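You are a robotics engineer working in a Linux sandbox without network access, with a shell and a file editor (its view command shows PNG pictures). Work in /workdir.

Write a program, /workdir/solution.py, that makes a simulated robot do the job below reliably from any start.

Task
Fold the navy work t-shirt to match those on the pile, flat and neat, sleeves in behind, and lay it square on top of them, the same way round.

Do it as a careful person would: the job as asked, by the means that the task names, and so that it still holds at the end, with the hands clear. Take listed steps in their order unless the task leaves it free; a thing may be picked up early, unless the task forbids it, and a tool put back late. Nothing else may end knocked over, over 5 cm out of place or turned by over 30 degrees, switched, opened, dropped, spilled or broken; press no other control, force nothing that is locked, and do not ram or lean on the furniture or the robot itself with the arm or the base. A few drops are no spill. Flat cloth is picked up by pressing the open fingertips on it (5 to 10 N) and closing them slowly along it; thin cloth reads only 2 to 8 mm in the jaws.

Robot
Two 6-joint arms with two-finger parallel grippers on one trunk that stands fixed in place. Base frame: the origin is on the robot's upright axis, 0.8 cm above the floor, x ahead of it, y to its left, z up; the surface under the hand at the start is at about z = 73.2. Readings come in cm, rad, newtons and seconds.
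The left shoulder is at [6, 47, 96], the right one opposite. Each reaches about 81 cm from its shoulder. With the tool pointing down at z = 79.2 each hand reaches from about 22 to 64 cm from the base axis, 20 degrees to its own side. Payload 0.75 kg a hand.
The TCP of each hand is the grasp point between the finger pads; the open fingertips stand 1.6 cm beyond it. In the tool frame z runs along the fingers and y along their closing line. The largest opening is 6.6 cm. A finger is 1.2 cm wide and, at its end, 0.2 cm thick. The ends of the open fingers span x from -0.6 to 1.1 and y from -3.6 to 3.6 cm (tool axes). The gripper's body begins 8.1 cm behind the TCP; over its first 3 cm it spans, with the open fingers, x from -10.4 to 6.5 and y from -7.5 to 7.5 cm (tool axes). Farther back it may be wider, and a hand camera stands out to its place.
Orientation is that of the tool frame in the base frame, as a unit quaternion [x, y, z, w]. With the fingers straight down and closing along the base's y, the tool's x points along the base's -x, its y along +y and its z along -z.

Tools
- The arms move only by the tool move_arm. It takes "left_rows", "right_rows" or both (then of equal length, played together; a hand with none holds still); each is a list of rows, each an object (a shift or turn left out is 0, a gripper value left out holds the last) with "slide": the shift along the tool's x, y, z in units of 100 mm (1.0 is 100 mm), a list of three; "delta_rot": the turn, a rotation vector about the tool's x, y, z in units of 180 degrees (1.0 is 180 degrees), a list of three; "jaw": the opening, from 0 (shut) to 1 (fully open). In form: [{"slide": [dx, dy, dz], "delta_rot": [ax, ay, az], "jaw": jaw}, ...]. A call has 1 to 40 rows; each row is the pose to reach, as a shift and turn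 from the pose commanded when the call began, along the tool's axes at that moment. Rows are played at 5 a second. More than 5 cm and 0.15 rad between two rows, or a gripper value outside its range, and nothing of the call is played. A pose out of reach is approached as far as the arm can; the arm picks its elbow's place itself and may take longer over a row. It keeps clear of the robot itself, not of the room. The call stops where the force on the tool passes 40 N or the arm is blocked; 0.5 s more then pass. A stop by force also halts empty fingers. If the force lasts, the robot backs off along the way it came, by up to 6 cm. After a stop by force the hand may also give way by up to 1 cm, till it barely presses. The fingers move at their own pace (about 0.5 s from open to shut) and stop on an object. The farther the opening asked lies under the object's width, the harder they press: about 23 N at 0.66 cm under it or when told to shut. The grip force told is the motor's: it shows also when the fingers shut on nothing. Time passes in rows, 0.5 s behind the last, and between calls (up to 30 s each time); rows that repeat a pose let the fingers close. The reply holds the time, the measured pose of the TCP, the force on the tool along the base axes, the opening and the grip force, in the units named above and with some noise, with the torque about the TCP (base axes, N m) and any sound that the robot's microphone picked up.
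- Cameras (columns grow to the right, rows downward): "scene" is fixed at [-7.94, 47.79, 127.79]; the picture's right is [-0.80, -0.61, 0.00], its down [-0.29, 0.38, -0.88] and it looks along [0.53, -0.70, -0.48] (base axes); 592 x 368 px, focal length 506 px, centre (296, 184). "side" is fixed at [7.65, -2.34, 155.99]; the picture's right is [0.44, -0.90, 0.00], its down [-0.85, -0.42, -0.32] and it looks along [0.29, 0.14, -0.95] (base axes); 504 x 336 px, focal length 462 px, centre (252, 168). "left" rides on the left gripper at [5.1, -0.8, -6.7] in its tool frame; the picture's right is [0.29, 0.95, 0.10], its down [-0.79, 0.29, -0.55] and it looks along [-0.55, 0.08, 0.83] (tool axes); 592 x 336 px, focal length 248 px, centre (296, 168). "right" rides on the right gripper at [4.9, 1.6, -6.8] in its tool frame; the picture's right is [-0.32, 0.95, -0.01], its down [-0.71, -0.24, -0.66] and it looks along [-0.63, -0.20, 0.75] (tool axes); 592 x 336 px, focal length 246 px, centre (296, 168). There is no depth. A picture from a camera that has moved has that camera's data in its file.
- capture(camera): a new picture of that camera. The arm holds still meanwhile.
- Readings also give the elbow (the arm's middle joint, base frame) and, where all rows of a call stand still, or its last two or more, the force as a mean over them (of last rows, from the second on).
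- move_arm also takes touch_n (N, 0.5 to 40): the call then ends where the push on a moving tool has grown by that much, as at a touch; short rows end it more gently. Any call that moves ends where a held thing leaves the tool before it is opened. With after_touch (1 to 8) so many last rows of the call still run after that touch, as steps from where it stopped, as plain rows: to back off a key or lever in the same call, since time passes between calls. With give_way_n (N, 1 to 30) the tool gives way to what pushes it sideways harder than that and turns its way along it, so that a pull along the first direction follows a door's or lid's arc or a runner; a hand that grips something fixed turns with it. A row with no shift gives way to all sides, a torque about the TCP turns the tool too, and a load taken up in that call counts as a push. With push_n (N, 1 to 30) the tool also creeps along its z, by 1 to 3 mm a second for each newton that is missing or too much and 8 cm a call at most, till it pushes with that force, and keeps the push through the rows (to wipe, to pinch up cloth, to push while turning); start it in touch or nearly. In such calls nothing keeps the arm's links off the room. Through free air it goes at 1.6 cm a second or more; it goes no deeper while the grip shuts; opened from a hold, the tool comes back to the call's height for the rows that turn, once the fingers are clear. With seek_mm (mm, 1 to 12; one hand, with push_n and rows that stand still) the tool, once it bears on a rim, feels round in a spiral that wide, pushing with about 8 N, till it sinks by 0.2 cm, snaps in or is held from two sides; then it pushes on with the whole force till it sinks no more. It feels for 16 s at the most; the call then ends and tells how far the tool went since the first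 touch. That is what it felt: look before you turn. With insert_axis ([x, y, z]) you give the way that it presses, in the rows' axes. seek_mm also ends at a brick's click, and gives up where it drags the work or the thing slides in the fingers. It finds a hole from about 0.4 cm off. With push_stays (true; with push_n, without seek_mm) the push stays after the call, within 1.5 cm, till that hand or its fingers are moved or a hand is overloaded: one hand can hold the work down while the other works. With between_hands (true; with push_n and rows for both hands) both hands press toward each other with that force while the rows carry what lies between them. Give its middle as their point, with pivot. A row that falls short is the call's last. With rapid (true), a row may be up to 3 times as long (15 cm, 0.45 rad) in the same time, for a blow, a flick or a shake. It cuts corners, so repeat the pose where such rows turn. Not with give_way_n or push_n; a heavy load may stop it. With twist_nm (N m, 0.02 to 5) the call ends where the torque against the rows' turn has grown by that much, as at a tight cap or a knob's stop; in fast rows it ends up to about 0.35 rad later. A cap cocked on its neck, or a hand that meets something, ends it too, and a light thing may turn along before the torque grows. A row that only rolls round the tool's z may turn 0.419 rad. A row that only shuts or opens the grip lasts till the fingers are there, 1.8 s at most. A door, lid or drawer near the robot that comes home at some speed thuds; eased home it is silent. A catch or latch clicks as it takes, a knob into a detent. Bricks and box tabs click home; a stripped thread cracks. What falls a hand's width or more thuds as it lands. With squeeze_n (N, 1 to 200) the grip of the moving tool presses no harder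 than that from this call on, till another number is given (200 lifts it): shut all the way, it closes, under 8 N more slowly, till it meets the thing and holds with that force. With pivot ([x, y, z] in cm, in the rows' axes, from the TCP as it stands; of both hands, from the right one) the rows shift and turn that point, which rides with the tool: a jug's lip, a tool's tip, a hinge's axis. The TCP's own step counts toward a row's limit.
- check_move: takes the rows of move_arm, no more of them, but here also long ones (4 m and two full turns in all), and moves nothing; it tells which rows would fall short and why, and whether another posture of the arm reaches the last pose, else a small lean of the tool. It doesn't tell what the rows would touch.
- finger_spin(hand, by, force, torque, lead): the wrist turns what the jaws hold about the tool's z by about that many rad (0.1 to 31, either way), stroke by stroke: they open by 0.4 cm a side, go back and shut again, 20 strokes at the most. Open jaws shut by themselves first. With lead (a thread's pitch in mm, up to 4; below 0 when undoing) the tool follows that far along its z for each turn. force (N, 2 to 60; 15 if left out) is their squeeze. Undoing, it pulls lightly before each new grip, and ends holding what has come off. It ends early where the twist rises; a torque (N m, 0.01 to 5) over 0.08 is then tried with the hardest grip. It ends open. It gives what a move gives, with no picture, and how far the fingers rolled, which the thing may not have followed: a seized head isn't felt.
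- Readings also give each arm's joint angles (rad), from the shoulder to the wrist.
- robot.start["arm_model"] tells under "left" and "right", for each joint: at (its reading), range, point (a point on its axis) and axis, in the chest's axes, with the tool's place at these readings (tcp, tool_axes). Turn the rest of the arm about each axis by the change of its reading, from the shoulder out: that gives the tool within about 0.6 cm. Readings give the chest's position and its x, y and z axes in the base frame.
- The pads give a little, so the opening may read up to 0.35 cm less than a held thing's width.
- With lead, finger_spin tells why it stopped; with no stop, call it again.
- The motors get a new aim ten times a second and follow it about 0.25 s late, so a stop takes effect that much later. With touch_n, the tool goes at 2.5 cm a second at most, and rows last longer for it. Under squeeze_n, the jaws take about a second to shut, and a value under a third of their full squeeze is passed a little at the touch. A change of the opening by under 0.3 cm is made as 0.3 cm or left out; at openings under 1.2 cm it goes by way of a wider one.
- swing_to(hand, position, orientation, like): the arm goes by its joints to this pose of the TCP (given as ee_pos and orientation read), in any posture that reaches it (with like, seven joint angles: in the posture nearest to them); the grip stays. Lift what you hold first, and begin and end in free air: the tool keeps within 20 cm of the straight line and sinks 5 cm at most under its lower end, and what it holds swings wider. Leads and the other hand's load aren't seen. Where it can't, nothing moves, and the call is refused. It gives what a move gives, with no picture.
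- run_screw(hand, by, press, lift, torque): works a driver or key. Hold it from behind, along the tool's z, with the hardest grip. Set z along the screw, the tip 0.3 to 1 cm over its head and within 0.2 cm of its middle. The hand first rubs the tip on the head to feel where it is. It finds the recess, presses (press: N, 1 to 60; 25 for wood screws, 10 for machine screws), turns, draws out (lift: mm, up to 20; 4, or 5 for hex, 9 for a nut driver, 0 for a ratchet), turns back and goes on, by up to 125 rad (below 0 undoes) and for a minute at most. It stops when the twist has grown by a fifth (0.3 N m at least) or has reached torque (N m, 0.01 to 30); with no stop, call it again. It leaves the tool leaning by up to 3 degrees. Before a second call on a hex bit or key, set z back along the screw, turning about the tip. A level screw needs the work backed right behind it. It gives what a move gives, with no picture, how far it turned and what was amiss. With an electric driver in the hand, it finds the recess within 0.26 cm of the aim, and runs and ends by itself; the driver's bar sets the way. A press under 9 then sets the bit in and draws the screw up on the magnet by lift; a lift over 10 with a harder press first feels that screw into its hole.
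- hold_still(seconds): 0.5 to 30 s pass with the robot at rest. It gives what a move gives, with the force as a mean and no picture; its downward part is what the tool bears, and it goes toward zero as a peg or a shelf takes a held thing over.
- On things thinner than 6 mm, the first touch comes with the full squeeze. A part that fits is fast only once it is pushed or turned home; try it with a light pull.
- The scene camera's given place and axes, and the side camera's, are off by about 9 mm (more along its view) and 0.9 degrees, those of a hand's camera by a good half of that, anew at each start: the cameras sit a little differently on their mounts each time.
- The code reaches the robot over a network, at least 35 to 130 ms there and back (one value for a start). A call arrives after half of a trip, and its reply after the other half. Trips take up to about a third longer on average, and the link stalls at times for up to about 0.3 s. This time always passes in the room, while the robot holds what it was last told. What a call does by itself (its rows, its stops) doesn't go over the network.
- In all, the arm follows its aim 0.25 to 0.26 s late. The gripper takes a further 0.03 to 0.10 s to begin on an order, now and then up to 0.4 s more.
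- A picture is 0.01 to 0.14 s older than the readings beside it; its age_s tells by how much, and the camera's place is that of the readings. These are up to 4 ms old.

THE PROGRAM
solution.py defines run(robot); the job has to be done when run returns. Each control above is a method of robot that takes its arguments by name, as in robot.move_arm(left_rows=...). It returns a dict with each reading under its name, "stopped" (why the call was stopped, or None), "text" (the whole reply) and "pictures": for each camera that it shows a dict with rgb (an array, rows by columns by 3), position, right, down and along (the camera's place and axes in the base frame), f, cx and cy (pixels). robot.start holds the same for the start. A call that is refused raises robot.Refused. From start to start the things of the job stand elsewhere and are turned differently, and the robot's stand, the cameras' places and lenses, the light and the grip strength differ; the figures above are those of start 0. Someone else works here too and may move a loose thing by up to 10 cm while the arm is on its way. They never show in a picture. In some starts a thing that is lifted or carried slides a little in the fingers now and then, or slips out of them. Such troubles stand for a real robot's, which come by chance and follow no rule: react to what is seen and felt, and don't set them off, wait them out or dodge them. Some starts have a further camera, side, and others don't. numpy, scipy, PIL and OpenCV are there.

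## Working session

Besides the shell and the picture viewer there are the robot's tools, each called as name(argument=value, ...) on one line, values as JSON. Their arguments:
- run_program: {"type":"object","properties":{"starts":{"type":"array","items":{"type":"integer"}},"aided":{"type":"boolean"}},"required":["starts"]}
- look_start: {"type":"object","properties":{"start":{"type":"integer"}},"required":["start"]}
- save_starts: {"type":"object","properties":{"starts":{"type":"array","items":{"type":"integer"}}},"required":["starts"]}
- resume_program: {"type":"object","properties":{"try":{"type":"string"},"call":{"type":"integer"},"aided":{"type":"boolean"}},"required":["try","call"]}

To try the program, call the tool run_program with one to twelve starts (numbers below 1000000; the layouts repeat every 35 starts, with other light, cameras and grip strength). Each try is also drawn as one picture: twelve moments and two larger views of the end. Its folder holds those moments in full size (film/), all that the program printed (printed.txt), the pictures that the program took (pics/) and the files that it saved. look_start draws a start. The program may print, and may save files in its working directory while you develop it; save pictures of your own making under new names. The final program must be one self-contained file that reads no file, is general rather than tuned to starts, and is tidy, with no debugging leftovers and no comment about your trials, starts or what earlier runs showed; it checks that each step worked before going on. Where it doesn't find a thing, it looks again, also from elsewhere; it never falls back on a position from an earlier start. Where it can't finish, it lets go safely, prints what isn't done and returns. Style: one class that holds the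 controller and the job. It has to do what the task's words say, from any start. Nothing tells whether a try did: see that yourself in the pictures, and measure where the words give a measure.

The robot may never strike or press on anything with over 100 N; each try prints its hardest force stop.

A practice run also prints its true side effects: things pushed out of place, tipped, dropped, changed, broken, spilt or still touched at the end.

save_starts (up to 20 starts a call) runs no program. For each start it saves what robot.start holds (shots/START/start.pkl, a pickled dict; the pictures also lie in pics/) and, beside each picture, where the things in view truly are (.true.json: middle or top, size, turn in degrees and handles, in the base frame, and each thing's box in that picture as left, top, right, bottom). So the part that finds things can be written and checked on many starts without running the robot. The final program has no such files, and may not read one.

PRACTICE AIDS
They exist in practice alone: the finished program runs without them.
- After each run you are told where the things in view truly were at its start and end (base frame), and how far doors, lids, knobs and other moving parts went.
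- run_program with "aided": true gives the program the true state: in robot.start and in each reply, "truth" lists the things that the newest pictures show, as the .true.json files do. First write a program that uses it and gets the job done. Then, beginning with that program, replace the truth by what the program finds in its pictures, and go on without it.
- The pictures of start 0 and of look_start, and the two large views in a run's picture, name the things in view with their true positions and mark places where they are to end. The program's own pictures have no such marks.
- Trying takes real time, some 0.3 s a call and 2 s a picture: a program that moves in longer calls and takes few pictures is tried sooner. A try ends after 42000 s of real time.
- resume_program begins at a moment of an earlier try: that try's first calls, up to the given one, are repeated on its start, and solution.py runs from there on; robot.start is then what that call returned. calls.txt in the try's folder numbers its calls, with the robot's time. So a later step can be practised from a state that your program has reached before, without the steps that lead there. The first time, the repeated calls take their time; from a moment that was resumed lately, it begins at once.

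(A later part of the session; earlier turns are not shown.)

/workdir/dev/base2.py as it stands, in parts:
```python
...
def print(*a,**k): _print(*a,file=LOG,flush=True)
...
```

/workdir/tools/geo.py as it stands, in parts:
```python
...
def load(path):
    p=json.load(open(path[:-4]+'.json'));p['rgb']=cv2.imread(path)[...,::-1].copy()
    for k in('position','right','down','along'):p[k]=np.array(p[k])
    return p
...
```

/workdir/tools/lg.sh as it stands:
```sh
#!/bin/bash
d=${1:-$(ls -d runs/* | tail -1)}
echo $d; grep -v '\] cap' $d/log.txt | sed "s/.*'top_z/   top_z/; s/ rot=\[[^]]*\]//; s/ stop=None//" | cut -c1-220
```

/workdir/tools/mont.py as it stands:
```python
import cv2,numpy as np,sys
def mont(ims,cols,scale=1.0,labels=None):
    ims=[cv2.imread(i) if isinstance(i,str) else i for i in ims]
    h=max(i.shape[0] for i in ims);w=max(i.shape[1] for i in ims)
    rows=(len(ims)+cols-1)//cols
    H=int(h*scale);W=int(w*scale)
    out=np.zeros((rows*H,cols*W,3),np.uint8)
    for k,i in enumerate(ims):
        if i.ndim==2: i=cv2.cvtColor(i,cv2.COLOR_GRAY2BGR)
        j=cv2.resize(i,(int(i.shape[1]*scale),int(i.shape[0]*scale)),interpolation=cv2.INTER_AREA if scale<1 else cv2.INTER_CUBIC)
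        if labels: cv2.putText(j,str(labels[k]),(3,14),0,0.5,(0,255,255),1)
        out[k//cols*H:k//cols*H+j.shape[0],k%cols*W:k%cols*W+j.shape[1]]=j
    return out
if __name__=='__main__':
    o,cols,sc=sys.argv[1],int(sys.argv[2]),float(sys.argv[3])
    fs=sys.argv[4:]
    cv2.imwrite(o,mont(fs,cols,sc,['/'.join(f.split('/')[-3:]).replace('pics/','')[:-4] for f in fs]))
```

```bash
cd /workdir
python3 - <<'E'
import pickle,numpy as np
L=pickle.load(open('runs/011_start5/log.pkl','rb'))
for w,r,c in L[-2:]:
    print(w,r.get('truth'))
print(L[-3][1]['text'][:1500])
st=pickle.load(open('shots/5/start.pkl','rb'))
print(st['arm_model'])
print([k for k in st])
E
```

```text
cap side [{'name': 'navy work t-shirt', 'centre': [51.8, 8.1, 74.4], 'corners': [[71.1, 29.6, 74.6], [37.4, 32.8, 75.2], [38.6, -19.4, 74.0], [70.5, -14.4, 73.8]], 'top_z': 77.7, 'own_corners': [[69.0, -13.4, 76.6], [68.6, 30.1, 75.1], [39.1, 33.8, 73.5], [38.8, -18.6, 73.5]], 'lies_open': 0.56, 'neck': [28.8, 8.3, 73.6]}, {'name': 'folded work t-shirt', 'centre': [56.6, -35.6, 76.3], 'size': [28.6, 37.2, 2.0], 'yaw': -97.0, 'tilt': 0, 'foot_top_z': [75.4, 77.3]}, {'name': 'folded work t-shirt', 'centre': [56.9, -36.5, 74.3], 'size': [28.6, 37.2, 2.0], 'yaw': -99.0, 'tilt': 0, 'foot_top_z': [73.0, 75.6]}]
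cap scene [{'name': 'navy work t-shirt', 'centre': [51.8, 8.1, 74.4], 'corners': [[71.1, 29.6, 74.6], [37.4, 32.8, 75.2], [38.6, -19.4, 74.0], [70.5, -14.4, 73.8]], 'top_z': 77.7, 'own_corners': [[69.0, -13.4, 76.6], [68.6, 30.1, 75.1], [39.1, 33.8, 73.5], [38.8, -18.6, 73.5]], 'lies_open': 0.56, 'neck': [28.8, 8.3, 73.6]}, {'name': 'folded work t-shirt', 'centre': [56.6, -35.6, 76.3], 'size': [28.6, 37.2, 2.0], 'yaw': -97.0, 'tilt': 0, 'foot_top_z': [75.4, 77.3]}, {'name': 'folded work t-shirt', 'centre': [56.9, -36.5, 74.3], 'size': [28.6, 37.2, 2.0], 'yaw': -99.0, 'tilt': 0, 'foot_top_z': [73.0, 75.6]}]
time_s: 31.1
left_ee_pos: [35.5, 42.13, 105.79]
left_orientation: [0.001, 1.0, 0.001, -0.008]
left_force: [2.9, -0.3, 2.0]
left_ft_torque: [-0.06, -0.04, 0.07]
left_gripper_width: 6.61
left_grip_force: 0.1
left_joint angles: [0.162, -0.188, 0.0, 1.787, 0.0, 1.56, 0.161]
left_elbow: [6.19, 47.0, 126.58]
right_ee_pos: [35.34, -41.82, 105.62]
right_orientation: [0.0, 1.0, -0.001, -0.008]
right_force: [2.8, 2.0, 1.2]
right_ft_torque: [0.03, -0.02, -0.06]
right_gripper_width: 6.57
right_grip_force: 0.0
right_joint angles: [0.175, -0.192, 0.0, 1.794, 0.002, 1.555, 0.173]
right_elbow: [6.09, -47.0, 126.59]
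left joints allow a turn about the tool's z of: [3.142, -2.793]
right joints allow a turn about the tool's z of: [2.793, -3.142]
chest position: [-0.01, 0.0, 96.0]
chest axes: [[1.0, 0.0, 0.0], [0.0, 1.0, 0.0], [0.0, 0.0, 1.0]]
{'left': {'at': [0.37385, 0.20577, 0.0, 1.49994, -0.0007, 1.45665, 0.37036], 'range': [[-3.05433, 3.05433], [-1.81514, 1.22173], [0.0, 0.0], [0.03491, 3.10669], [-3.05433, 3.05433], [-1.8326, 2.19911], [-3.05433, 3.05433]], 'point': [[6.0, 47.0, -4.8], [6.0, 47.0, 0.0], [6.0, 47.0, 0.0], [17.13, 42.63, 28.15], [35.58, 35.39, 25.46], [44.8, 31.78, 24.12], [44.6, 31.86, 13.64]], 'axis': [[0.0, 0.0, -1.0], [0.3652, 0.9309, 0.0], [0.0, 0.0, 0.0], [0.3652, 0.9309, 0.0], [-0.9225, 0.3619, 0.1345], [0.3653, 0.9309, 0.0008], [0.0191, -0.0083, 0.9998]], 'slides': [False, False, False, False, False, False, False], 'tcp': [44.43, 31.94, 4.15], 'tool_axes': [[-0.9998, 0.0027, 0.0183], [0.0029, 1.0, 0.0083], [-0.0183, 0.0083, -0.9998]]}, 'right': {'at': [1.08071, 0.46042, 0.0, 0.90635, 0.0007, 1.79909, 1.07285], 'range': [[-3.05433, 3.05433], [-1.81514, 1.22173], [0.0, 0.0], [0.03491, 3.10669], [-3.05433, 3.05433], [-1.8326, 2.19911], [-3.05433, 3.05433]], 'point': [[6.0, -47.0, -4.81], [6.0, -47.0, 0.0], [6.0, -47.0, 0.0], [14.78, -30.53, 24.23], [24.0, -13.25, 28.29], [28.61, -4.61, 30.31], [28.49, -4.83, 19.84]], 'axis': [[0.0, 0.0, 1.0], [-0.8823, 0.4707, 0.0], [0.0, 0.0, 0.0], [-0.8823, 0.4707, 0.0], [0.4609, 0.864, 0.2028], [-0.8824, 0.4706, 0.0006], [-0.0118, -0.0209, -0.9997]], 'slides': [False, False, False, False, False, False, False], 'tcp': [28.38, -5.03, 10.35], 'tool_axes': [[-0.9999, -0.0071, 0.0112], [-0.0073, 0.9998, -0.0208], [-0.011, -0.0209, -0.9997]]}}
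['stopped', 'text', 'time_s', 'left_ee_pos', 'left_orientation', 'left_force', 'left_ft_torque', 'left_gripper_width', 'left_grip_force', 'left_joint angles', 'left_elbow', 'right_ee_pos', 'right_orientation', 'right_force', 'right_ft_torque', 'right_gripper_width', 'right_grip_force', 'right_joint angles', 'right_elbow', 'chest position', 'chest axes', 'pictures', 'arm_model']
```

```bash
cd /workdir && cat > dev/m.py <<'E'
import os, pickle, time
import cv2
import numpy as np
from scipy.spatial.transform import Rotation
np.set_printoptions(precision=2, suppress=True, linewidth=160)
LOG=open('log.txt','w')
def log(*a): print(*a,file=LOG,flush=True)
START=int(os.getcwd().split('start')[-1].split('_')[0]) if 'start' in os.getcwd() else -1

HANDS = ('left', 'right')
SHOULDER = {'left': np.array([6., 47., 96.]), 'right': np.array([6., -47., 96.])}
UPPER, FORE, WRIST, TIP, ELBOW_OFFSET = 30.59, 30.0, 19.98, 1.6, 0.197
BEAM_X, BEAM_Z = 18.2, 87.2
UP = np.array([0., 0., 1.])
BODY = np.array([[x, y, z] for x in (-10.4, -2, 6.5) for y in (-7.5, 0, 7.5) for z in (-9.7, -12.7)])
HULL = np.vstack([BODY, [[x, y, z] for x in (-4, 4) for y in (-4, 4) for z in (-17, -21.6)]])


def unit(v):
    v = np.asarray(v, float)
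    return v / max(np.linalg.norm(v), 1e-9)


def heading(angle):
    return np.array([np.cos(np.radians(angle)), np.sin(np.radians(angle))])


def bearing(v):
    return np.degrees(np.arctan2(v[1], v[0]))


def attitude(yaw, lean=0., toward=0.):
    """Tool axes: fingers down, turned by yaw, then leaned with the tips toward a bearing."""
    lean, toward = np.radians(lean), np.radians(toward)
    tilt = np.stack([lean * np.sin(toward), -lean * np.cos(toward), 0 * lean * toward], -1)
    turn = Rotation.from_rotvec(tilt) * Rotation.from_euler('z', yaw, degrees=True)
    return turn.as_matrix() @ np.diag([-1., 1., -1.])


def strain(hand, tip, axes, floor):
    """How far each attitude is from being usable with the finger tips at tip; 0 where it is."""
    z = axes[:, :, 2]
    wrist = tip - (WRIST + TIP) * z - SHOULDER[hand]
    span, out = np.linalg.norm(wrist, axis=1), np.hypot(wrist[:, 0], wrist[:, 1])
    bend = np.arccos(np.clip((span ** 2 - UPPER ** 2 - FORE ** 2) / (2 * UPPER * FORE), -1, 1))
    upper = np.arctan2(out, wrist[:, 2]) - np.arctan2(FORE * np.sin(bend), UPPER + FORE * np.cos(bend))
    fore = np.c_[np.sin(upper + bend)[:, None] * wrist[:, :2] / out[:, None], np.cos(upper + bend)]
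    pitch = np.arccos(np.clip((fore * z).sum(1), -1, 1))
    hull = tip + np.einsum('nij,kj->nki', axes, HULL)
    beam = np.minimum(BEAM_X - hull[..., 0], BEAM_Z - hull[..., 2]).max(1)
    over = [span - 58.8, 20 * (upper - ELBOW_OFFSET - 1.17), 10 * (pitch - 2.08), beam,
            floor + 2.0 - hull[..., 2].min(1)]
    return np.maximum(over, 0).sum(0)


def posture(hand, tip, yaw, floor, level=False):
    """The least leaning attitude that reaches tip, and its strain. level keeps both fingers equally high."""
    if level:
        lean = np.arange(-40., 48.)
        toward = np.full(len(lean), float(yaw))
        cost = abs(lean)
    else:
        lean, side = (g.ravel() for g in np.meshgrid(np.arange(0., 110., 2.), np.arange(-180., 180., 15.)))
        toward = bearing(tip - SHOULDER[hand]) + side
        cost = lean * (1 + abs(side) / 300)
    axes = attitude(yaw, lean, toward)
    bad = strain(hand, tip, axes, floor)
    best = np.argmin(1e4 * bad + cost)
    return axes[best], bad[best]


class Arm:
    def __init__(self, robot):
        self.robot = robot
        self.state = dict(robot.start)
        self.aim = {h: self.measured(h) for h in HANDS}
        self.yaw = dict.fromkeys(HANDS, 0.)
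        self.table = 73.5
        self.t0 = time.time(); self.hist = []; self.truth = robot.start.get('truth'); self.things = {}
        self.note(robot.start, 'start')

    def measured(self, hand):
        axes = Rotation.from_quat(self.state[hand + '_orientation']).as_matrix()
        return np.array(self.state[hand + '_ee_pos']) + TIP * axes[:, 2], axes

    def note(self, reply, what):
        self.state.update(reply)
        if reply.get('truth'):
            for t in sorted(reply['truth'], key=lambda t: t.get('centre', [0, 0, 0])[2]): self.things[t['name'][:4]] = t
        self.hist.append((what, {k: v for k, v in reply.items() if k != 'pictures'}, dict(self.aim), dict(self.yaw)))
        pickle.dump(self.hist, open('log.pkl', 'wb'))
        return reply

    def rep(self, what, hands=HANDS):
        o = f"[{time.time()-self.t0:6.1f} t={self.state['time_s']:.1f} #{len(self.hist)-1}] {what}"
        for h in hands:
            p, R = self.measured(h); c, C = self.aim[h]
            o += f"\n    {h[0]} tip={p} err={p-c} lean={np.degrees(np.arccos(-C[2,2])):.0f} F={self.state[h+'_force']} w={self.state[h+'_gripper_width']} g={self.state[h+'_grip_force']}"
        log(o)

    def swing(self, hand, tip, yaw=0., axes=None):
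        tip = np.array(tip, float)
        axes = posture(hand, tip, yaw, self.table)[0] if axes is None else axes
        reply = self.robot.swing_to(hand=hand, position=(tip - TIP * axes[:, 2]).tolist(),
                                    orientation=Rotation.from_matrix(axes).as_quat().tolist())
        self.aim[hand], self.yaw[hand] = (tip, axes), yaw
        self.note(reply, 'swing'); self.rep('swing', [hand])

    def play(self, paths, **options):
        """paths: for each hand a list of (tip, axes, jaw), one a row."""
        for first in range(0, len(next(iter(paths.values()))), 40):
            rows = {}
            for hand, path in paths.items():
                tip0, axes0 = self.aim[hand]
                rows[hand + '_rows'] = []
                for tip, axes, jaw in path[first:first + 40]:
                    shift = tip - tip0 - TIP * (axes[:, 2] - axes0[:, 2])
                    row = {'slide': (axes0.T @ shift / 10).tolist(),
                           'delta_rot': (Rotation.from_matrix(axes0.T @ axes).as_rotvec() / np.pi).tolist()}
                    if jaw is not None:
                        row['jaw'] = float(jaw)
                    rows[hand + '_rows'].append(row)
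            reply = self.robot.move_arm(**rows, **options)
            for hand, path in paths.items():
                self.aim[hand] = path[first:first + 40][-1][:2]
            self.note(reply, 'move')
            short = [f'{k}: {v}' for k, v in reply.items() if 'out of reach' in k]
            if reply['stopped'] or short:
                self.rep('!! ' + str(reply['stopped']) + str(short))
                raise RuntimeError(str(reply['stopped']) + str(short))

    def glide(self, goals, step=4.5, jaw=None, hold=0, **options):
        """goals: for each hand equally many (tip, axes), joined by straight lines."""
        at = {h: self.aim[h] for h in goals}
        paths = {h: [] for h in goals}
        for poses in zip(*goals.values()):
            ends = dict(zip(goals, poses))
            turns = {h: Rotation.from_matrix(ends[h][1] @ at[h][1].T).as_rotvec() for h in goals}
            count = max(max(np.linalg.norm(ends[h][0] - at[h][0]) / step, np.linalg.norm(turns[h]) / 0.14) for h in goals)
            count = max(1, int(np.ceil(count - 1e-6)))
            for h in goals:
                for t in np.arange(1, count + 1) / count:
                    paths[h].append((at[h][0] + t * (ends[h][0] - at[h][0]),
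                                     Rotation.from_rotvec(t * turns[h]).as_matrix() @ at[h][1], jaw))
            at = ends
        self.play({h: p + p[-1:] * hold for h, p in paths.items()}, **options)
        self.rep('glide', list(goals))

    def go(self, ways, step=4.5, **options):
        """ways: for each hand equally many (x, y, height over the table[, yaw]); the tool leans as it must."""
        at = {h: np.r_[self.aim[h][0], self.yaw[h]] for h in ways}
        goals = {h: [] for h in ways}
        for points in zip(*ways.values()):
            ends = {h: np.r_[p, at[h][3]][:4] + [0, 0, self.table, 0] for h, p in zip(ways, points)}
            count = max(max(np.linalg.norm((ends[h] - at[h])[:3]) / (2 * step), abs(ends[h] - at[h])[3] / 45) for h in ways)
            count = max(1, int(np.ceil(count)))
            for h in ways:
                for t in np.arange(1, count + 1) / count:
                    w = at[h] + t * (ends[h] - at[h])
                    axes, bad = posture(h, w[:3], w[3], self.table)
                    if bad > 0: log('  !! strain', h, w, bad)
                    goals[h].append((w[:3], axes))
            at = ends
        self.yaw.update({h: at[h][3] for h in ways})
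        self.glide(goals, step, **options)

    def pinch(self, spots, opening=0.6, force=6., hover=8., height=0.):
        """spots: for each hand (xy, yaw)."""
        poses = {}
        for h, (xy, yaw) in spots.items():
            tip = np.r_[xy[:2], self.table + height]
            axes, bad = posture(h, tip, yaw, self.table + height, level=True)
            if bad > 0: log('  !! pinch strain', h, tip, bad)
            poses[h] = (tip + UP * max(-1.1 * axes[2, 0], 0.6 * axes[2, 0]), axes)
            self.yaw[h] = yaw
        op = opening if isinstance(opening, dict) else dict.fromkeys(spots, opening)
        self.glide({h: [(p + hover * UP, R), (p + 2 * UP, R)] for h, (p, R) in poses.items()}, jaw=max(op.values()))
        free = {h: self.state[h + '_force'][2] for h in spots}
        poses = {h: (p + (self.aim[h][0] - self.measured(h)[0]) * [0.7, 0.7, 0], R) for h, (p, R) in poses.items()}
        self.play({h: [(p + d * UP, R, op[h]) for d in (1.6, 0.9, -0.1)] for h, (p, R) in poses.items()})
        self.rep('press', list(spots))
        for _ in range(4):
            lack = {h: force - (self.state[h + '_force'][2] - free[h]) for h in spots}
            lack = {h: f for h, f in lack.items() if f > 0}
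            if not lack: break
            self.play({h: [(self.aim[h][0] - UP * (0.25 + f / 15), self.aim[h][1], None)] for h, f in lack.items()})
            self.rep('press more', list(lack))
        self.play({h: [self.aim[h] + (0.,)] for h in spots}, squeeze_n=60)
        self.rep('pinch', list(spots))

    def let_go(self, ways, opening=0.45):
        """ways: for each hand the level direction in which it leaves."""
        self.play({h: [(self.aim[h][0] + np.r_[np.multiply(d, a), b], self.aim[h][1], opening)
                       for a, b in ((0, 0), (0.6, 0.8), (1.5, 2.5), (2, 5), (2, 8))] for h, d in ways.items()})
        self.rep('let go', list(ways))

    def cap(self, *cams):
        out = [self.note(self.robot.capture(camera=c), 'cap ' + c)['pictures'][c] for c in cams]
        t = self.things.get('navy', {})
        log(f'[{time.time()-self.t0:6.1f} #{len(self.hist)-1}] seen', cams, {k: t[k] for k in t if k not in ('name', 'box')})
        return out

    def sync(self, run, call):
        e = pickle.load(open(f'/workdir/runs/{run}/log.pkl', 'rb'))[call]
        self.aim, self.yaw = dict(e[2]), dict(e[3])
E
cat > dev/e9.py <<'E'
def run(robot):
    b=Arm(robot)
    t=b.things['navy'];b.table=zt=t['centre'][2]-1.7
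    c=np.array(t['own_corners'])[:,:2];m=np.array(t['centre'])[:2]
    b.swing('right',[30,-45,113]);b.cap('right');p=b.things['fold'];log(p)
    a=(p['yaw']+180)%180-90
    pl=max((np.array(p['centre'][:2])+s*heading(a)+14.3*heading(a+90))[1] for s in(-18.6,10))
    b.swing('right',[35,-10,90]);b.swing('left',[35,25,90])
    u=unit(c[1]-c[0]);v=np.array([u[1],-u[0]]);yw=bearing(v)
    b.pinch({'left':(c[1]+1.5*v-0.3*u,yw),'right':(c[0]+1.5*v+0.3*u,yw)});b.cap('left','right')
    y=max(pl+23,0);w=22.3;log('pile left',pl,y)
    def both(pts,**k): b.go(dict(left=[(x,y+w,z,0) for x,z in pts],right=[(x,y-w,z,0) for x,z in pts]),**k)
    both([(32,25),(28,70),(19,72)],hold=2);b.cap('scene')
    w=21.8
    both([(23,69),(39,58),(65,34)],step=3.5)
    both([(45,15),(60,2),(61,1.2)],step=3.5)
    b.let_go({'left':(0.5,0.5),'right':(0.5,-0.5)})
    b.go(dict(left=[(42,y+32,40,-90)],right=[(42,y-32,40,90)]),jaw=1);b.cap('side','left','right')
    t=b.things['navy'];c=np.array(t['own_corners'])[:,:2];nk=np.array(t['neck'][:2]);hm=(c[0]+c[1])/2
    sh=nk+[1.5,14.3];hem=np.array([c[1][0]*0.8+c[0][0]*0.2,hm[1]+13.8])
    yaw,op,ins={5:(0,0.55,1.5),9:(0,1.,1.5),30:(-90,0.6,0.5),10:(-90,1.,1.)}[START]
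    hem[0]-=ins
    b.go(dict(left=[(*hem,14,yaw)],right=[(*sh,14,90)]))
    b.pinch({'left':(hem,yaw),'right':(sh,85)},opening=dict(left=op,right=0.6));b.cap('left','right')
    yr=pl+8;L=61.5;mid=np.array([30,yr+L/2]);m0=(sh+hem)/2
    W=[(m0+(mid-m0)*f,l,an,z) for f,l,an,z in((0.2,45,15,18),(0.6,58,50,42),(1,L,90,57))]
    b.go(dict(left=[(*(q+l/2*heading(an)),z,yaw+an) for q,l,an,z in W],right=[(*(q-l/2*heading(an)),z,85+an) for q,l,an,z in W]),hold=3)
    b.cap('side','scene')
    def both(pts,**k): b.go(dict(left=[(x,yr+L,z) for x,z in pts],right=[(x,yr,z) for x,z in pts]),**k)
    both([(33,54),(62,29)],step=3.5);b.cap('side','scene')
    both([(57,27),(32,2.5),(30.5,1.2)],step=3);b.cap('side')
    b.let_go({'left':(0,0.7),'right':(0,-0.7)})
    b.go(dict(left=[(42,mid[1]+32,40,-90)],right=[(42,mid[1]-35,40,90)]),jaw=1);b.cap('side','scene','left','right')
E
cat dev/m.py dev/e9.py > solution.py && cd /tmp && python3 - <<'E'
import sys,time;sys.path.insert(0,'/workdir')
from solution import *
t=time.time()
for h,tip,yaw,lv in [('right',(30,18,73.4),85,True),('left',(60,18,73.4),-90,True),('left',(60,18,73.4),0,True),('left',(19,26,145.4),0,False),('right',(19,-18,145.4),0,False),('right',(30.5,-11,74.6),175,False),('left',(30,50,130),90,False),('right',(22.4,0,73.4),20,True)]:
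    R,b=posture(h,np.array(tip,float),yaw,73.4,lv);print(h,tip,yaw,np.degrees(np.arccos(-R[2,2])).round(),bearing(R[:,2]).round(),b)
print(time.time()-t)
E
```

```text
right (30, 18, 73.4) 85 34.0 85.0 0.0
left (60, 18, 73.4) -90 16.0 -90.0 0.0
left (60, 18, 73.4) 0 8.0 0.0 0.0
left (19, 26, 145.4) 0 66.0 -58.0 0.0
right (19, -18, 145.4) 0 68.0 66.0 0.0
right (30.5, -11, 74.6) 175 nan 0.0 0.0
left (30, 50, 130) 90 24.0 7.0 0.0
right (22.4, 0, 73.4) 20 26.0 -160.0 0.0
0.019625186920166016<stdin>:5: RuntimeWarning: invalid value encountered in arccos
```

```bash
cd /workdir && cat > tools/mock.py <<'E'
# dry run: python3 tools/mock.py START
import sys,os,pickle,numpy as np,importlib.util,glob,json
from scipy.spatial.transform import Rotation as Rot
S=int(sys.argv[1]);os.makedirs(f'/tmp/mock_start{S}',exist_ok=True);os.chdir(f'/tmp/mock_start{S}')
ns={};exec(open('/workdir/dev/base.py').read(),ns)
class Refused(Exception):pass
class Robot:
    Refused=Refused
    def __init__(s):
        s.start=pickle.load(open(f'/workdir/shots/{S}/start.pkl','rb'))
        T=[t for f in glob.glob(f'/workdir/shots/{S}/pics/*.true.json') for t in json.load(open(f))['things']]
        if not any(t['name'].startswith('fold') for t in T): T.append(dict(name='folded',centre=[56.6,-35.6,76.3],yaw=-97))
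        s.start['truth']=T;s.zt=[t for t in T if t['name'].startswith('navy')][0]['centre'][2]-1.7
        s.p={h:np.array(s.start[h+'_ee_pos']) for h in('left','right')};s.R={h:Rot.from_quat(s.start[h+'_orientation']).as_matrix() for h in s.p};s.w={h:6.6 for h in s.p};s.t=0
    def reply(s):
        r=dict(stopped=None,text='',time_s=s.t,pictures={})
        for h in s.p:
            r[h+'_ee_pos']=s.p[h].tolist();r[h+'_orientation']=Rot.from_matrix(s.R[h]).as_quat().tolist()
            r[h+'_force']=[0,0,10 if s.p[h][2]+1.6*s.R[h][2,2]<s.zt+0.7 else 0];r[h+'_gripper_width']=s.w[h];r[h+'_grip_force']=0
        return r
    def swing_to(s,hand,position,orientation,**k):
        s.p[hand]=np.array(position);s.R[hand]=Rot.from_quat(orientation).as_matrix();s.t+=1.5
        if not ns['ok'](hand,s.p[hand],s.R[hand]):print('swing unreachable',hand,position)
        return s.reply()
    def capture(s,camera):
        r=s.reply();r['pictures']={camera:s.start['pictures'][camera]};return r
    def hold_still(s,seconds):
        s.t+=seconds;return s.reply()
    def move_arm(s,left_rows=None,right_rows=None,**k):
        assert not(left_rows and right_rows) or len(left_rows)==len(right_rows)
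        for h,rows in(('left',left_rows),('right',right_rows)):
            if not rows:continue
            assert 1<=len(rows)<=40
            p0,R0=s.p[h],s.R[h];ql=None
            for r in rows:
                p=p0+R0@np.array(r['slide'])*10;R=R0@Rot.from_rotvec(np.array(r['delta_rot'])*np.pi).as_matrix()
                m=3 if k.get('rapid') else 1
                assert np.linalg.norm(p-s.p[h])<=5*m,('step',h,p,s.p[h])
                assert Rot.from_matrix(R@s.R[h].T).magnitude()<=0.15*m,'turn'
                q,d=ns['ik'](h,p,R)
                if not ns['ok'](h,p,R):print('unreachable',h,p.round(1),q,d)
                elif ql is not None and abs(q-ql).max()>0.5:print('jump',h,p.round(1),ql,q)
                ql=q;s.p[h],s.R[h]=p,R
                if 'jaw' in r:s.w[h]=max(0.25,6.6*r['jaw'])
        s.t+=0.5+0.2*len(left_rows or right_rows)
        return s.reply()
sp=importlib.util.spec_from_file_location('sol','/workdir/solution.py');m=importlib.util.module_from_spec(sp);sp.loader.exec_module(m)
r=Robot();m.run(r);print('done t=',round(r.t,1));os.system("grep '!!' log.txt | head")
E
for s in 5 9 10 30; do python3 tools/mock.py $s 2>&1 | tail -12; done
```

```text
unreachable right [62.9 26.6 76.9] None 81.44134122334476
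unreachable right [62.9 26.6 76.2] None 81.48918491601475
unreachable right [62.9 26.6 75.2] None 81.56790579294463
unreachable right [62.9 26.6 75.2] None 81.56790579294463
unreachable right [60.7 26.2 76.1] None 78.56161600502323
unreachable right [58.6 25.9 76.9] None 75.77546041776904
unreachable right [56.4 25.6 77.7] None 73.23708441898818
unreachable right [54.3 25.3 78.5] None 70.97031020225769
unreachable right [50.3 24.5 80.1] None 67.0286204487495
unreachable right [46.3 23.7 81.7] None 63.411181070707784
unreachable right [42.3 23.  83.4] None 60.89160925692763
done t= 56.6
unreachable right [54.2 34.  77.1] None 81.66715868817246
unreachable right [54.2 34.  76.7] None 81.69271208049862
unreachable right [54.2 34.  76. ] None 81.74212136399703
unreachable right [54.2 34.  75. ] None 81.82304322290062
unreachable right [54.2 34.  75. ] None 81.82304322290062
unreachable right [51.4 33.  76.1] None 78.04366835625562
unreachable right [48.7 32.1 77.2] None 74.58609042771599
unreachable right [45.9 31.2 78.2] None 71.4891434838979
unreachable right [42.  29.7 79.9] None 67.55531703159268
unreachable right [38.1 28.2 81.5] None 63.871170649127095
unreachable right [34.3 26.8 83.2] None 61.11573746149631
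done t= 56.2
unreachable right [63.  12.9 77. ] None 72.16251931076027
unreachable right [63.  12.9 76.6] None 72.19199119115602
unreachable right [63.  12.9 75.9] None 72.24886705106952
unreachable right [63.  12.9 74.9] None 72.34179143021939
unreachable right [63.  12.9 74.9] None 72.34179143021939
unreachable right [61.3 12.7 75.6] None 69.20114839184497
unreachable right [59.5 12.5 76.2] None 66.2899181240145
unreachable right [57.8 12.3 76.8] None 63.64960812416723
unreachable right [56.1 12.2 77.4] None 61.31842223763374
unreachable right [54.4 12.  78. ] [ 0.88  1.32  0.    0.61 -0.    0.14 -0.65] 59.32881755418224
unreachable right [51.9 11.8 79.3] [ 0.91  1.2   0.    0.72 -0.01  0.26 -0.64] 58.522658393825125
done t= 53.2
unreachable right [60.8 19.7 80.6] None 74.89070935363024
unreachable right [60.8 19.7 77.6] None 75.01150804377055
unreachable right [60.8 19.7 77.2] None 75.03666262480462
unreachable right [60.8 19.7 76.5] None 75.08579050584686
unreachable right [60.8 19.7 75.5] None 75.16722645580431
unreachable right [60.8 19.7 75.5] None 75.16722645580431
unreachable right [58.6 19.2 76.4] None 71.94645279869839
unreachable right [56.5 18.8 77.2] None 68.96049454522935
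unreachable right [54.3 18.4 78. ] None 66.24362606489892
unreachable right [52.2 18.  78.8] None 63.826033529335284
unreachable right [48.2 17.2 80.6] None 61.168598241324844
done t= 52.8
```

```bash
cd /workdir && python3 - <<'E'
s=open('tools/mock.py').read()
s=s.replace("r=s.reply();r['pictures']={camera:s.start['pictures'][camera]};return r","""r=s.reply();r['pictures']={camera:s.start['pictures'][camera]}
        y=(s.p['left'][1]+s.p['right'][1])/2
        if s.t>25:r['truth']=[dict(name='navy',own_corners=[[60,y-22,74],[60,y+22,74],[39,y+26,74],[39,y-26,74]],neck=[28.8,y,73.6])]
        return r""")
open('tools/mock.py','w').write(s)
E
for s in 5 9 10 30; do python3 tools/mock.py $s 2>&1 | tail -12; done
```

```text
/workdir/solution.py:98: RuntimeWarning: invalid value encountered in arccos
  o += f"\n    {h[0]} tip={p} err={p-c} lean={np.degrees(np.arccos(-C[2,2])):.0f} F={self.state[h+'_force']} w={self.state[h+'_gripper_width']} g={self.state[h+'_grip_force']}"
done t= 53.2
/workdir/solution.py:98: RuntimeWarning: invalid value encountered in arccos
  o += f"\n    {h[0]} tip={p} err={p-c} lean={np.degrees(np.arccos(-C[2,2])):.0f} F={self.state[h+'_force']} w={self.state[h+'_gripper_width']} g={self.state[h+'_grip_force']}"
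  !! pinch strain right [30.3  20.15 73.2 ] 0.05778365168013888
done t= 53.4
/workdir/solution.py:98: RuntimeWarning: invalid value encountered in arccos
  o += f"\n    {h[0]} tip={p} err={p-c} lean={np.degrees(np.arccos(-C[2,2])):.0f} F={self.state[h+'_force']} w={self.state[h+'_gripper_width']} g={self.state[h+'_grip_force']}"
done t= 50.8
/workdir/solution.py:98: RuntimeWarning: invalid value encountered in arccos
  o += f"\n    {h[0]} tip={p} err={p-c} lean={np.degrees(np.arccos(-C[2,2])):.0f} F={self.state[h+'_force']} w={self.state[h+'_gripper_width']} g={self.state[h+'_grip_force']}"
unreachable right [ 61.8 -21.6  84.5] [0.43 1.08 0.   0.51 0.   1.45 0.43] 59.84561044276662
done t= 50.2
```

run_program(starts=[5,9,10,30], aided=true)

```text
start 5: the program crashed; ended at 2 s after 2 calls; force stops 0; side effects: none; picture: runs/013_start5/film.png
truly, at the start (base frame, cm): navy work t-shirt middle [47.8, 12.5, 75.1], its own corners (two of the hem, then the upper outer ends) [[32.1, 0.7, 73.6], [36.1, 30.1, 73.8], [59.4, 33.8, 73.8], [46.3, -6.5, 75.8]], the middle of its top edge [61.5, 13.4, 74.2], 31% lying open
truly, at the end (base frame, cm): navy work t-shirt middle [47.8, 12.5, 75.1], its own corners (two of the hem, then the upper outer ends) [[32.1, 0.7, 73.6], [36.1, 30.1, 73.8], [59.4, 33.8, 73.8], [46.3, -6.5, 75.8]], the middle of its top edge [61.5, 13.4, 74.2], 31% lying open
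Traceback (most recent call last):
  File "solution.py", line 210, in run
    b.swing('right',[30,-45,113]);b.cap('right');p=b.things['fold'];log(p)
                                                   ~~~~~~~~^^^^^^^^
KeyError: 'fold'

start 9: the program ran to its end; ended at 61 s after 38 calls; force stops 0; side effects: none; picture: runs/013_start9/film.png
truly, at the start (base frame, cm): navy work t-shirt middle [41.7, 12.8, 74.9], its own corners (two of the hem, then the upper outer ends) [[34.5, -5.5, 73.4], [22.4, 21.6, 73.6], [40.2, 37.0, 73.7], [50.4, -4.1, 75.6]], the middle of its top edge [52.8, 20.8, 74.0], 32% lying open; folded work t-shirt middle [52.0, -32.7, 76.1], turned -82.0 degrees; folded work t-shirt middle [52.5, -33.0, 74.1], turned -84.0 degrees
truly, at the end (base frame, cm): navy work t-shirt middle [43.3, 50.2, 76.1], its own corners (two of the hem, then the upper outer ends) [[54.1, 52.5, 73.4], [32.0, 52.7, 73.4], [50.1, 48.8, 77.1], [35.6, 52.7, 73.3]], the middle of its top edge [46.3, 45.6, 75.4], 15% lying open; punch comb middle [43.8, 74.7, 76.8], turned -86.0 degrees; folded work t-shirt middle [51.6, -34.1, 76.1], turned -86.0 degrees; punch comb middle [43.5, 79.5, 76.9], turned -86.0 degrees
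solution.py:98: RuntimeWarning: invalid value encountered in arccos
  o += f"\n    {h[0]} tip={p} err={p-c} lean={np.degrees(np.arccos(-C[2,2])):.0f} F={self.state[h+'_force']} w={self.state[h+'_gripper_width']} g={self.state[h+'_grip_force']}"

start 10: the program ran to its end; ended at 59 s after 38 calls; force stops 0; side effects: none; picture: runs/013_start10/film.png
truly, at the start (base frame, cm): navy work t-shirt middle [48.0, 0.9, 74.8], its own corners (two of the hem, then the upper outer ends) [[30.6, -8.3, 73.3], [39.1, 20.2, 73.5], [62.7, 20.2, 73.6], [43.6, -17.6, 75.5]], the middle of its top edge [61.6, -0.3, 73.9], 31% lying open; folded work t-shirt middle [53.2, -44.4, 76.0], turned -94.0 degrees; folded work t-shirt middle [53.7, -45.6, 74.0], turned -96.0 degrees
truly, at the end (base frame, cm): navy work t-shirt middle [42.8, 41.8, 75.7], its own corners (two of the hem, then the upper outer ends) [[59.6, 40.4, 73.3], [23.6, 40.9, 73.4], [37.0, 43.7, 74.6], [28.7, 45.7, 73.2]], the middle of its top edge [32.6, 38.9, 73.9], 19% lying open; folded work t-shirt middle [53.2, -44.4, 76.0], turned -94.0 degrees; punch comb middle [57.7, 62.2, 76.7], turned -91.0 degrees
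solution.py:98: RuntimeWarning: invalid value encountered in arccos
  o += f"\n    {h[0]} tip={p} err={p-c} lean={np.degrees(np.arccos(-C[2,2])):.0f} F={self.state[h+'_force']} w={self.state[h+'_gripper_width']} g={self.state[h+'_grip_force']}"

start 30: the program ran to its end; ended at 57 s after 38 calls; force stops 0; side effects: none; picture: runs/013_start30/film.png
truly, at the start (base frame, cm): navy work t-shirt middle [46.3, 2.4, 75.4], its own corners (two of the hem, then the upper outer ends) [[33.7, -12.7, 73.8], [30.8, 16.9, 74.1], [52.6, 25.9, 74.1], [49.2, -16.4, 76.1]], the middle of its top edge [59.4, 6.5, 74.5], 32% lying open; folded work t-shirt middle [46.8, -39.6, 76.6], turned -102.0 degrees; folded work t-shirt middle [47.0, -40.8, 74.6], turned -105.0 degrees
truly, at the end (base frame, cm): navy work t-shirt middle [38.6, 47.6, 75.9], its own corners (two of the hem, then the upper outer ends) [[53.2, 52.9, 73.8], [26.7, 45.3, 76.5], [36.1, 48.8, 74.2], [32.7, 53.8, 73.8]], the middle of its top edge [23.9, 45.4, 72.4], 18% lying open; folded work t-shirt middle [46.8, -39.6, 76.6], turned -102.0 degrees; punch comb middle [61.6, 66.3, 77.2], turned -94.0 degrees
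solution.py:98: RuntimeWarning: invalid value encountered in arccos
  o += f"\n    {h[0]} tip={p} err={p-c} lean={np.degrees(np.arccos(-C[2,2])):.0f} F={self.state[h+'_force']} w={self.state[h+'_gripper_width']} g={self.state[h+'_grip_force']}"
```

```bash
cd /workdir; tools/lg.sh runs/013_start9 | cut -c1-200; python3 tools/mont.py view/a.png 3 1 $(ls runs/013_start9/pics/*.png | grep -v /000_ | head -12)
```

```text
runs/013_start9
[   1.1 t=1.8 #1] swing
    r tip=[ 30.29 -44.85 112.68] err=[ 0.29  0.15 -0.32] lean=0 F=[3.1, 0.8, 2.6] w=6.61 g=0.1
   top_z': 80.0, 'own_corners': [[34.5, -5.5, 73.4], [22.4, 21.6, 73.6], [40.2, 37.0, 73.7], [50.4, -4.1, 75.6]], 'lies_open': 0.32, 'neck': [52.8, 20.8, 74.0]}
{'name': 'folded work t-shirt', 'centre': [52.0, -32.7, 76.1], 'size': [28.6, 37.2, 2.0], 'yaw': -82.0, 'tilt': 0, 'foot_top_z': [75.2, 77.1]}
[   2.6 t=3.6 #3] swing
    r tip=[ 34.52 -10.59  89.14] err=[-0.48 -0.59 -0.86] lean=0 F=[-2.2, -3.6, -1.2] w=6.61 g=0.0
[   3.3 t=4.8 #4] swing
    l tip=[34.97 25.19 89.88] err=[-0.03  0.19 -0.12] lean=0 F=[0.3, -0.6, 0.7] w=6.61 g=0.1
[   8.1 t=6.6 #5] glide
    l tip=[24.13 22.15 75.4 ] err=[ 0.24  0.21 -0.  ] lean=20 F=[0.7, 0.5, 1.7] w=4.0 g=0.1
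    r tip=[35.63 -5.28 74.54] err=[-0.12 -0.67 -0.66] lean=0 F=[-1.1, -2.9, 0.9] w=4.0 g=0.1
[  21.6 t=7.8 #6] press
    l tip=[23.93 21.84 73.64] err=[0.21 0.05 0.33] lean=20 F=[0.0, 2.1, 14.3] w=3.96 g=0.1
    r tip=[35.84 -4.54 73.23] err=[ 0.01 -0.39  0.13] lean=0 F=[-5.4, -7.2, 13.2] w=4.0 g=0.0
[  34.2 t=8.8 #7] pinch
    l tip=[24.1  21.44 73.68] err=[ 0.37 -0.35  0.38] lean=20 F=[0.7, -0.5, 17.0] w=0.29 g=28.1
    r tip=[35.76 -4.06 73.31] err=[-0.07  0.09  0.21] lean=0 F=[-1.9, -2.6, 10.3] w=0.2 g=28.4
   top_z': 80.0, 'own_corners': [[34.3, -4.4, 74.0], [23.3, 20.9, 73.4], [40.2, 37.0, 73.6], [50.4, -4.1, 75.6]], 'lies_open': 0.32, 'neck': [52.8, 20.8, 74.0]}
pile left -17.14743560739489 5.85256439260511
[  99.4 t=15.9 #10] glide
    l tip=[ 19.34  27.93 144.83] err=[ 0.34 -0.22 -0.37] lean=64 F=[0.2, -0.2, -4.8] w=0.25 g=28.9
    r tip=[ 19.26 -15.78 144.21] err=[ 0.26  0.67 -0.99] lean=68 F=[0.8, 1.0, -0.2] w=0.2 g=27.6
   top_z': 146.7, 'own_corners': [[16.6, -15.5, 144.4], [18.9, 27.5, 144.9], [16.3, 31.0, 90.4], [18.2, -19.0, 89.3]], 'lies_open': 0.11, 'neck': [19.2, 7.2, 80.4]}
[ 131.8 t=20.7 #12] glide
    l tip=[ 64.65  27.3  105.72] err=[-0.35 -0.35 -1.48] lean=32 F=[-7.7, 2.0, -3.1] w=0.25 g=27.7
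    r tip=[ 64.6  -15.78 106.31] err=[-0.4   0.17 -0.89] lean=44 F=[0.7, 0.7, 1.5] w=0.2 g=28.0
[ 184.5 t=24.7 #13] glide
    l tip=[60.41 27.16 74.12] err=[-0.59 -0.5  -0.28] lean=0 F=[-8.3, 2.6, 7.8] w=0.25 g=27.9
    r tip=[ 60.15 -15.38  73.77] err=[-0.85  0.57 -0.63] lean=12 F=[-7.3, -4.6, 5.9] w=0.2 g=28.0
[ 218.1 t=26.7 #14] let go
    l tip=[60.98 28.85 79.47] err=[-1.02  0.2  -2.93] lean=0 F=[0.3, 0.2, -2.7] w=2.95 g=0.0
    r tip=[ 61.04 -17.2   78.96] err=[-0.96 -0.25 -3.44] lean=12 F=[-0.7, -0.7, -1.6] w=2.99 g=0.1
[ 227.1 t=30.4 #15] glide
    l tip=[ 42.34  37.58 111.74] err=[ 0.34 -0.27 -1.46] lean=0 F=[0.6, -1.1, -1.9] w=6.55 g=0.1
    r tip=[ 42.36 -26.09 111.4 ] err=[ 0.36  0.06 -1.8 ] lean=0 F=[-0.8, 0.2, -2.5] w=6.59 g=0.0
   top_z': 77.5, 'own_corners': [[59.6, -16.7, 75.4], [59.5, 28.0, 75.1], [40.1, 31.2, 74.5], [40.2, -19.3, 73.4]], 'lies_open': 0.48, 'neck': [30.0, 5.8, 73.4]}
[ 230.6 t=34.1 #19] glide
    l tip=[57.67 19.99 86.17] err=[-0.35  0.54 -1.03] lean=4 F=[-8.1, 3.1, 0.5] w=6.55 g=0.1
    r tip=[31.44 19.32 85.85] err=[-0.06 -0.78 -1.35] lean=40 F=[-0.4, -1.1, 0.4] w=6.59 g=0.0
  !! pinch strain right [31.5 20.1 73.2] 0.4851403372345109
[ 236.8 t=35.6 #20] glide
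    l tip=[58.06 19.97 74.65] err=[ 0.04  0.52 -0.57] lean=1 F=[0.7, 0.7, 1.5] w=6.55 g=0.0
    r tip=[31.27 19.21 74.25] err=[-0.23 -0.89 -1.74] lean=46 F=[-3.3, -4.5, 1.8] w=6.59 g=0.1
[ 260.1 t=36.8 #21] press
    l tip=[58.34 19.74 73.95] err=[0.35 0.65 0.83] lean=1 F=[-6.8, 4.2, 15.6] w=6.57 g=0.3
    r tip=[31.95 20.48 73.84] err=[ 0.29 -0.25 -0.05] lean=46 F=[-3.3, -6.1, 9.5] w=3.98 g=0.0
[ 316.2 t=39.5 #22] pinch
    l tip=[58.54 19.37 73.98] err=[0.55 0.29 0.86] lean=1 F=[-0.8, 0.4, 13.7] w=1.03 g=26.8
    r tip=[31.97 20.5  73.69] err=[ 0.31 -0.23 -0.2 ] lean=46 F=[1.8, 0.8, 4.6] w=0.0 g=21.8
   top_z': 77.4, 'own_corners': [[59.4, -15.4, 75.3], [59.4, 24.2, 75.7], [41.1, 30.8, 75.0], [40.2, -19.3, 73.5]], 'lies_open': 0.47, 'neck': [30.0, 6.7, 73.4]}
[ 437.3 t=45.6 #25] glide
    l tip=[ 30.48  52.21 129.62] err=[ 0.48 -0.14 -0.58] lean=24 F=[2.2, -0.6, 1.9] w=0.94 g=24.2
    r tip=[ 30.13  -8.48 128.79] err=[ 0.13  0.67 -1.41] lean=42 F=[0.7, 1.9, 1.2] w=0.0 g=22.0
   top_z': 131.8, 'own_corners': [[34.4, 52.8, 95.6], [27.1, 54.0, 125.2], [25.6, 49.5, 107.3], [33.0, 52.7, 78.7]], 'lies_open': 0.07, 'neck': [25.5, 44.9, 101.0]}
[ 529.3 t=49.6 #28] glide
    l tip=[ 61.68  52.63 101.31] err=[-0.32  0.28 -0.89] lean=12 F=[-4.3, -0.5, -1.8] w=0.92 g=23.7
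    r tip=[ 61.57  -9.12 100.65] err=[-0.43  0.03 -1.55] lean=40 F=[-6.1, -4.9, -2.2] w=0.0 g=21.8
   top_z': 103.3, 'own_corners': [[56.4, 52.1, 73.4], [57.8, 53.8, 96.8], [56.0, 48.9, 78.9], [36.9, 52.4, 73.3]], 'lies_open': 0.13, 'neck': [50.7, 45.3, 78.0]}
[ 610.8 t=53.5 #31] glide
    l tip=[31.31 52.2  74.88] err=[ 0.81 -0.16  0.48] lean=0 F=[3.9, -1.8, 10.8] w=0.95 g=24.6
    r tip=[30.43 -9.48 73.81] err=[-0.07 -0.33 -0.59] lean=nan F=[1.6, 0.5, -0.2] w=0.0 g=22.1
   top_z': 82.0, 'own_corners': [[54.1, 52.5, 73.4], [31.9, 52.5, 73.3], [49.8, 48.8, 77.3], [35.5, 52.5, 73.3]], 'lies_open': 0.14, 'neck': [46.2, 45.6, 75.4]}
[ 651.1 t=55.4 #33] let go
    l tip=[29.55 53.4  81.69] err=[-0.95 -0.35 -0.71] lean=0 F=[-1.0, -0.6, -1.5] w=2.95 g=0.1
    r tip=[ 29.9  -11.23  80.72] err=[-0.6  -0.68 -1.68] lean=nan F=[0.5, 1.2, -0.9] w=3.01 g=0.0
[ 657.3 t=60.9 #34] glide
    l tip=[ 41.85  53.86 112.44] err=[-0.15  0.25 -0.76] lean=0 F=[-3.8, -0.4, -4.0] w=6.55 g=0.0
    r tip=[ 42.09 -12.96 111.02] err=[ 0.09  0.44 -2.18] lean=14 F=[-1.1, -0.4, -1.0] w=6.61 g=0.1
   top_z': 81.8, 'own_corners': [[54.1, 52.5, 73.4], [32.0, 52.7, 73.4], [50.1, 48.8, 77.1], [35.6, 52.7, 73.3]], 'lies_open': 0.15, 'neck': [46.3, 45.6, 75.4]}
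```

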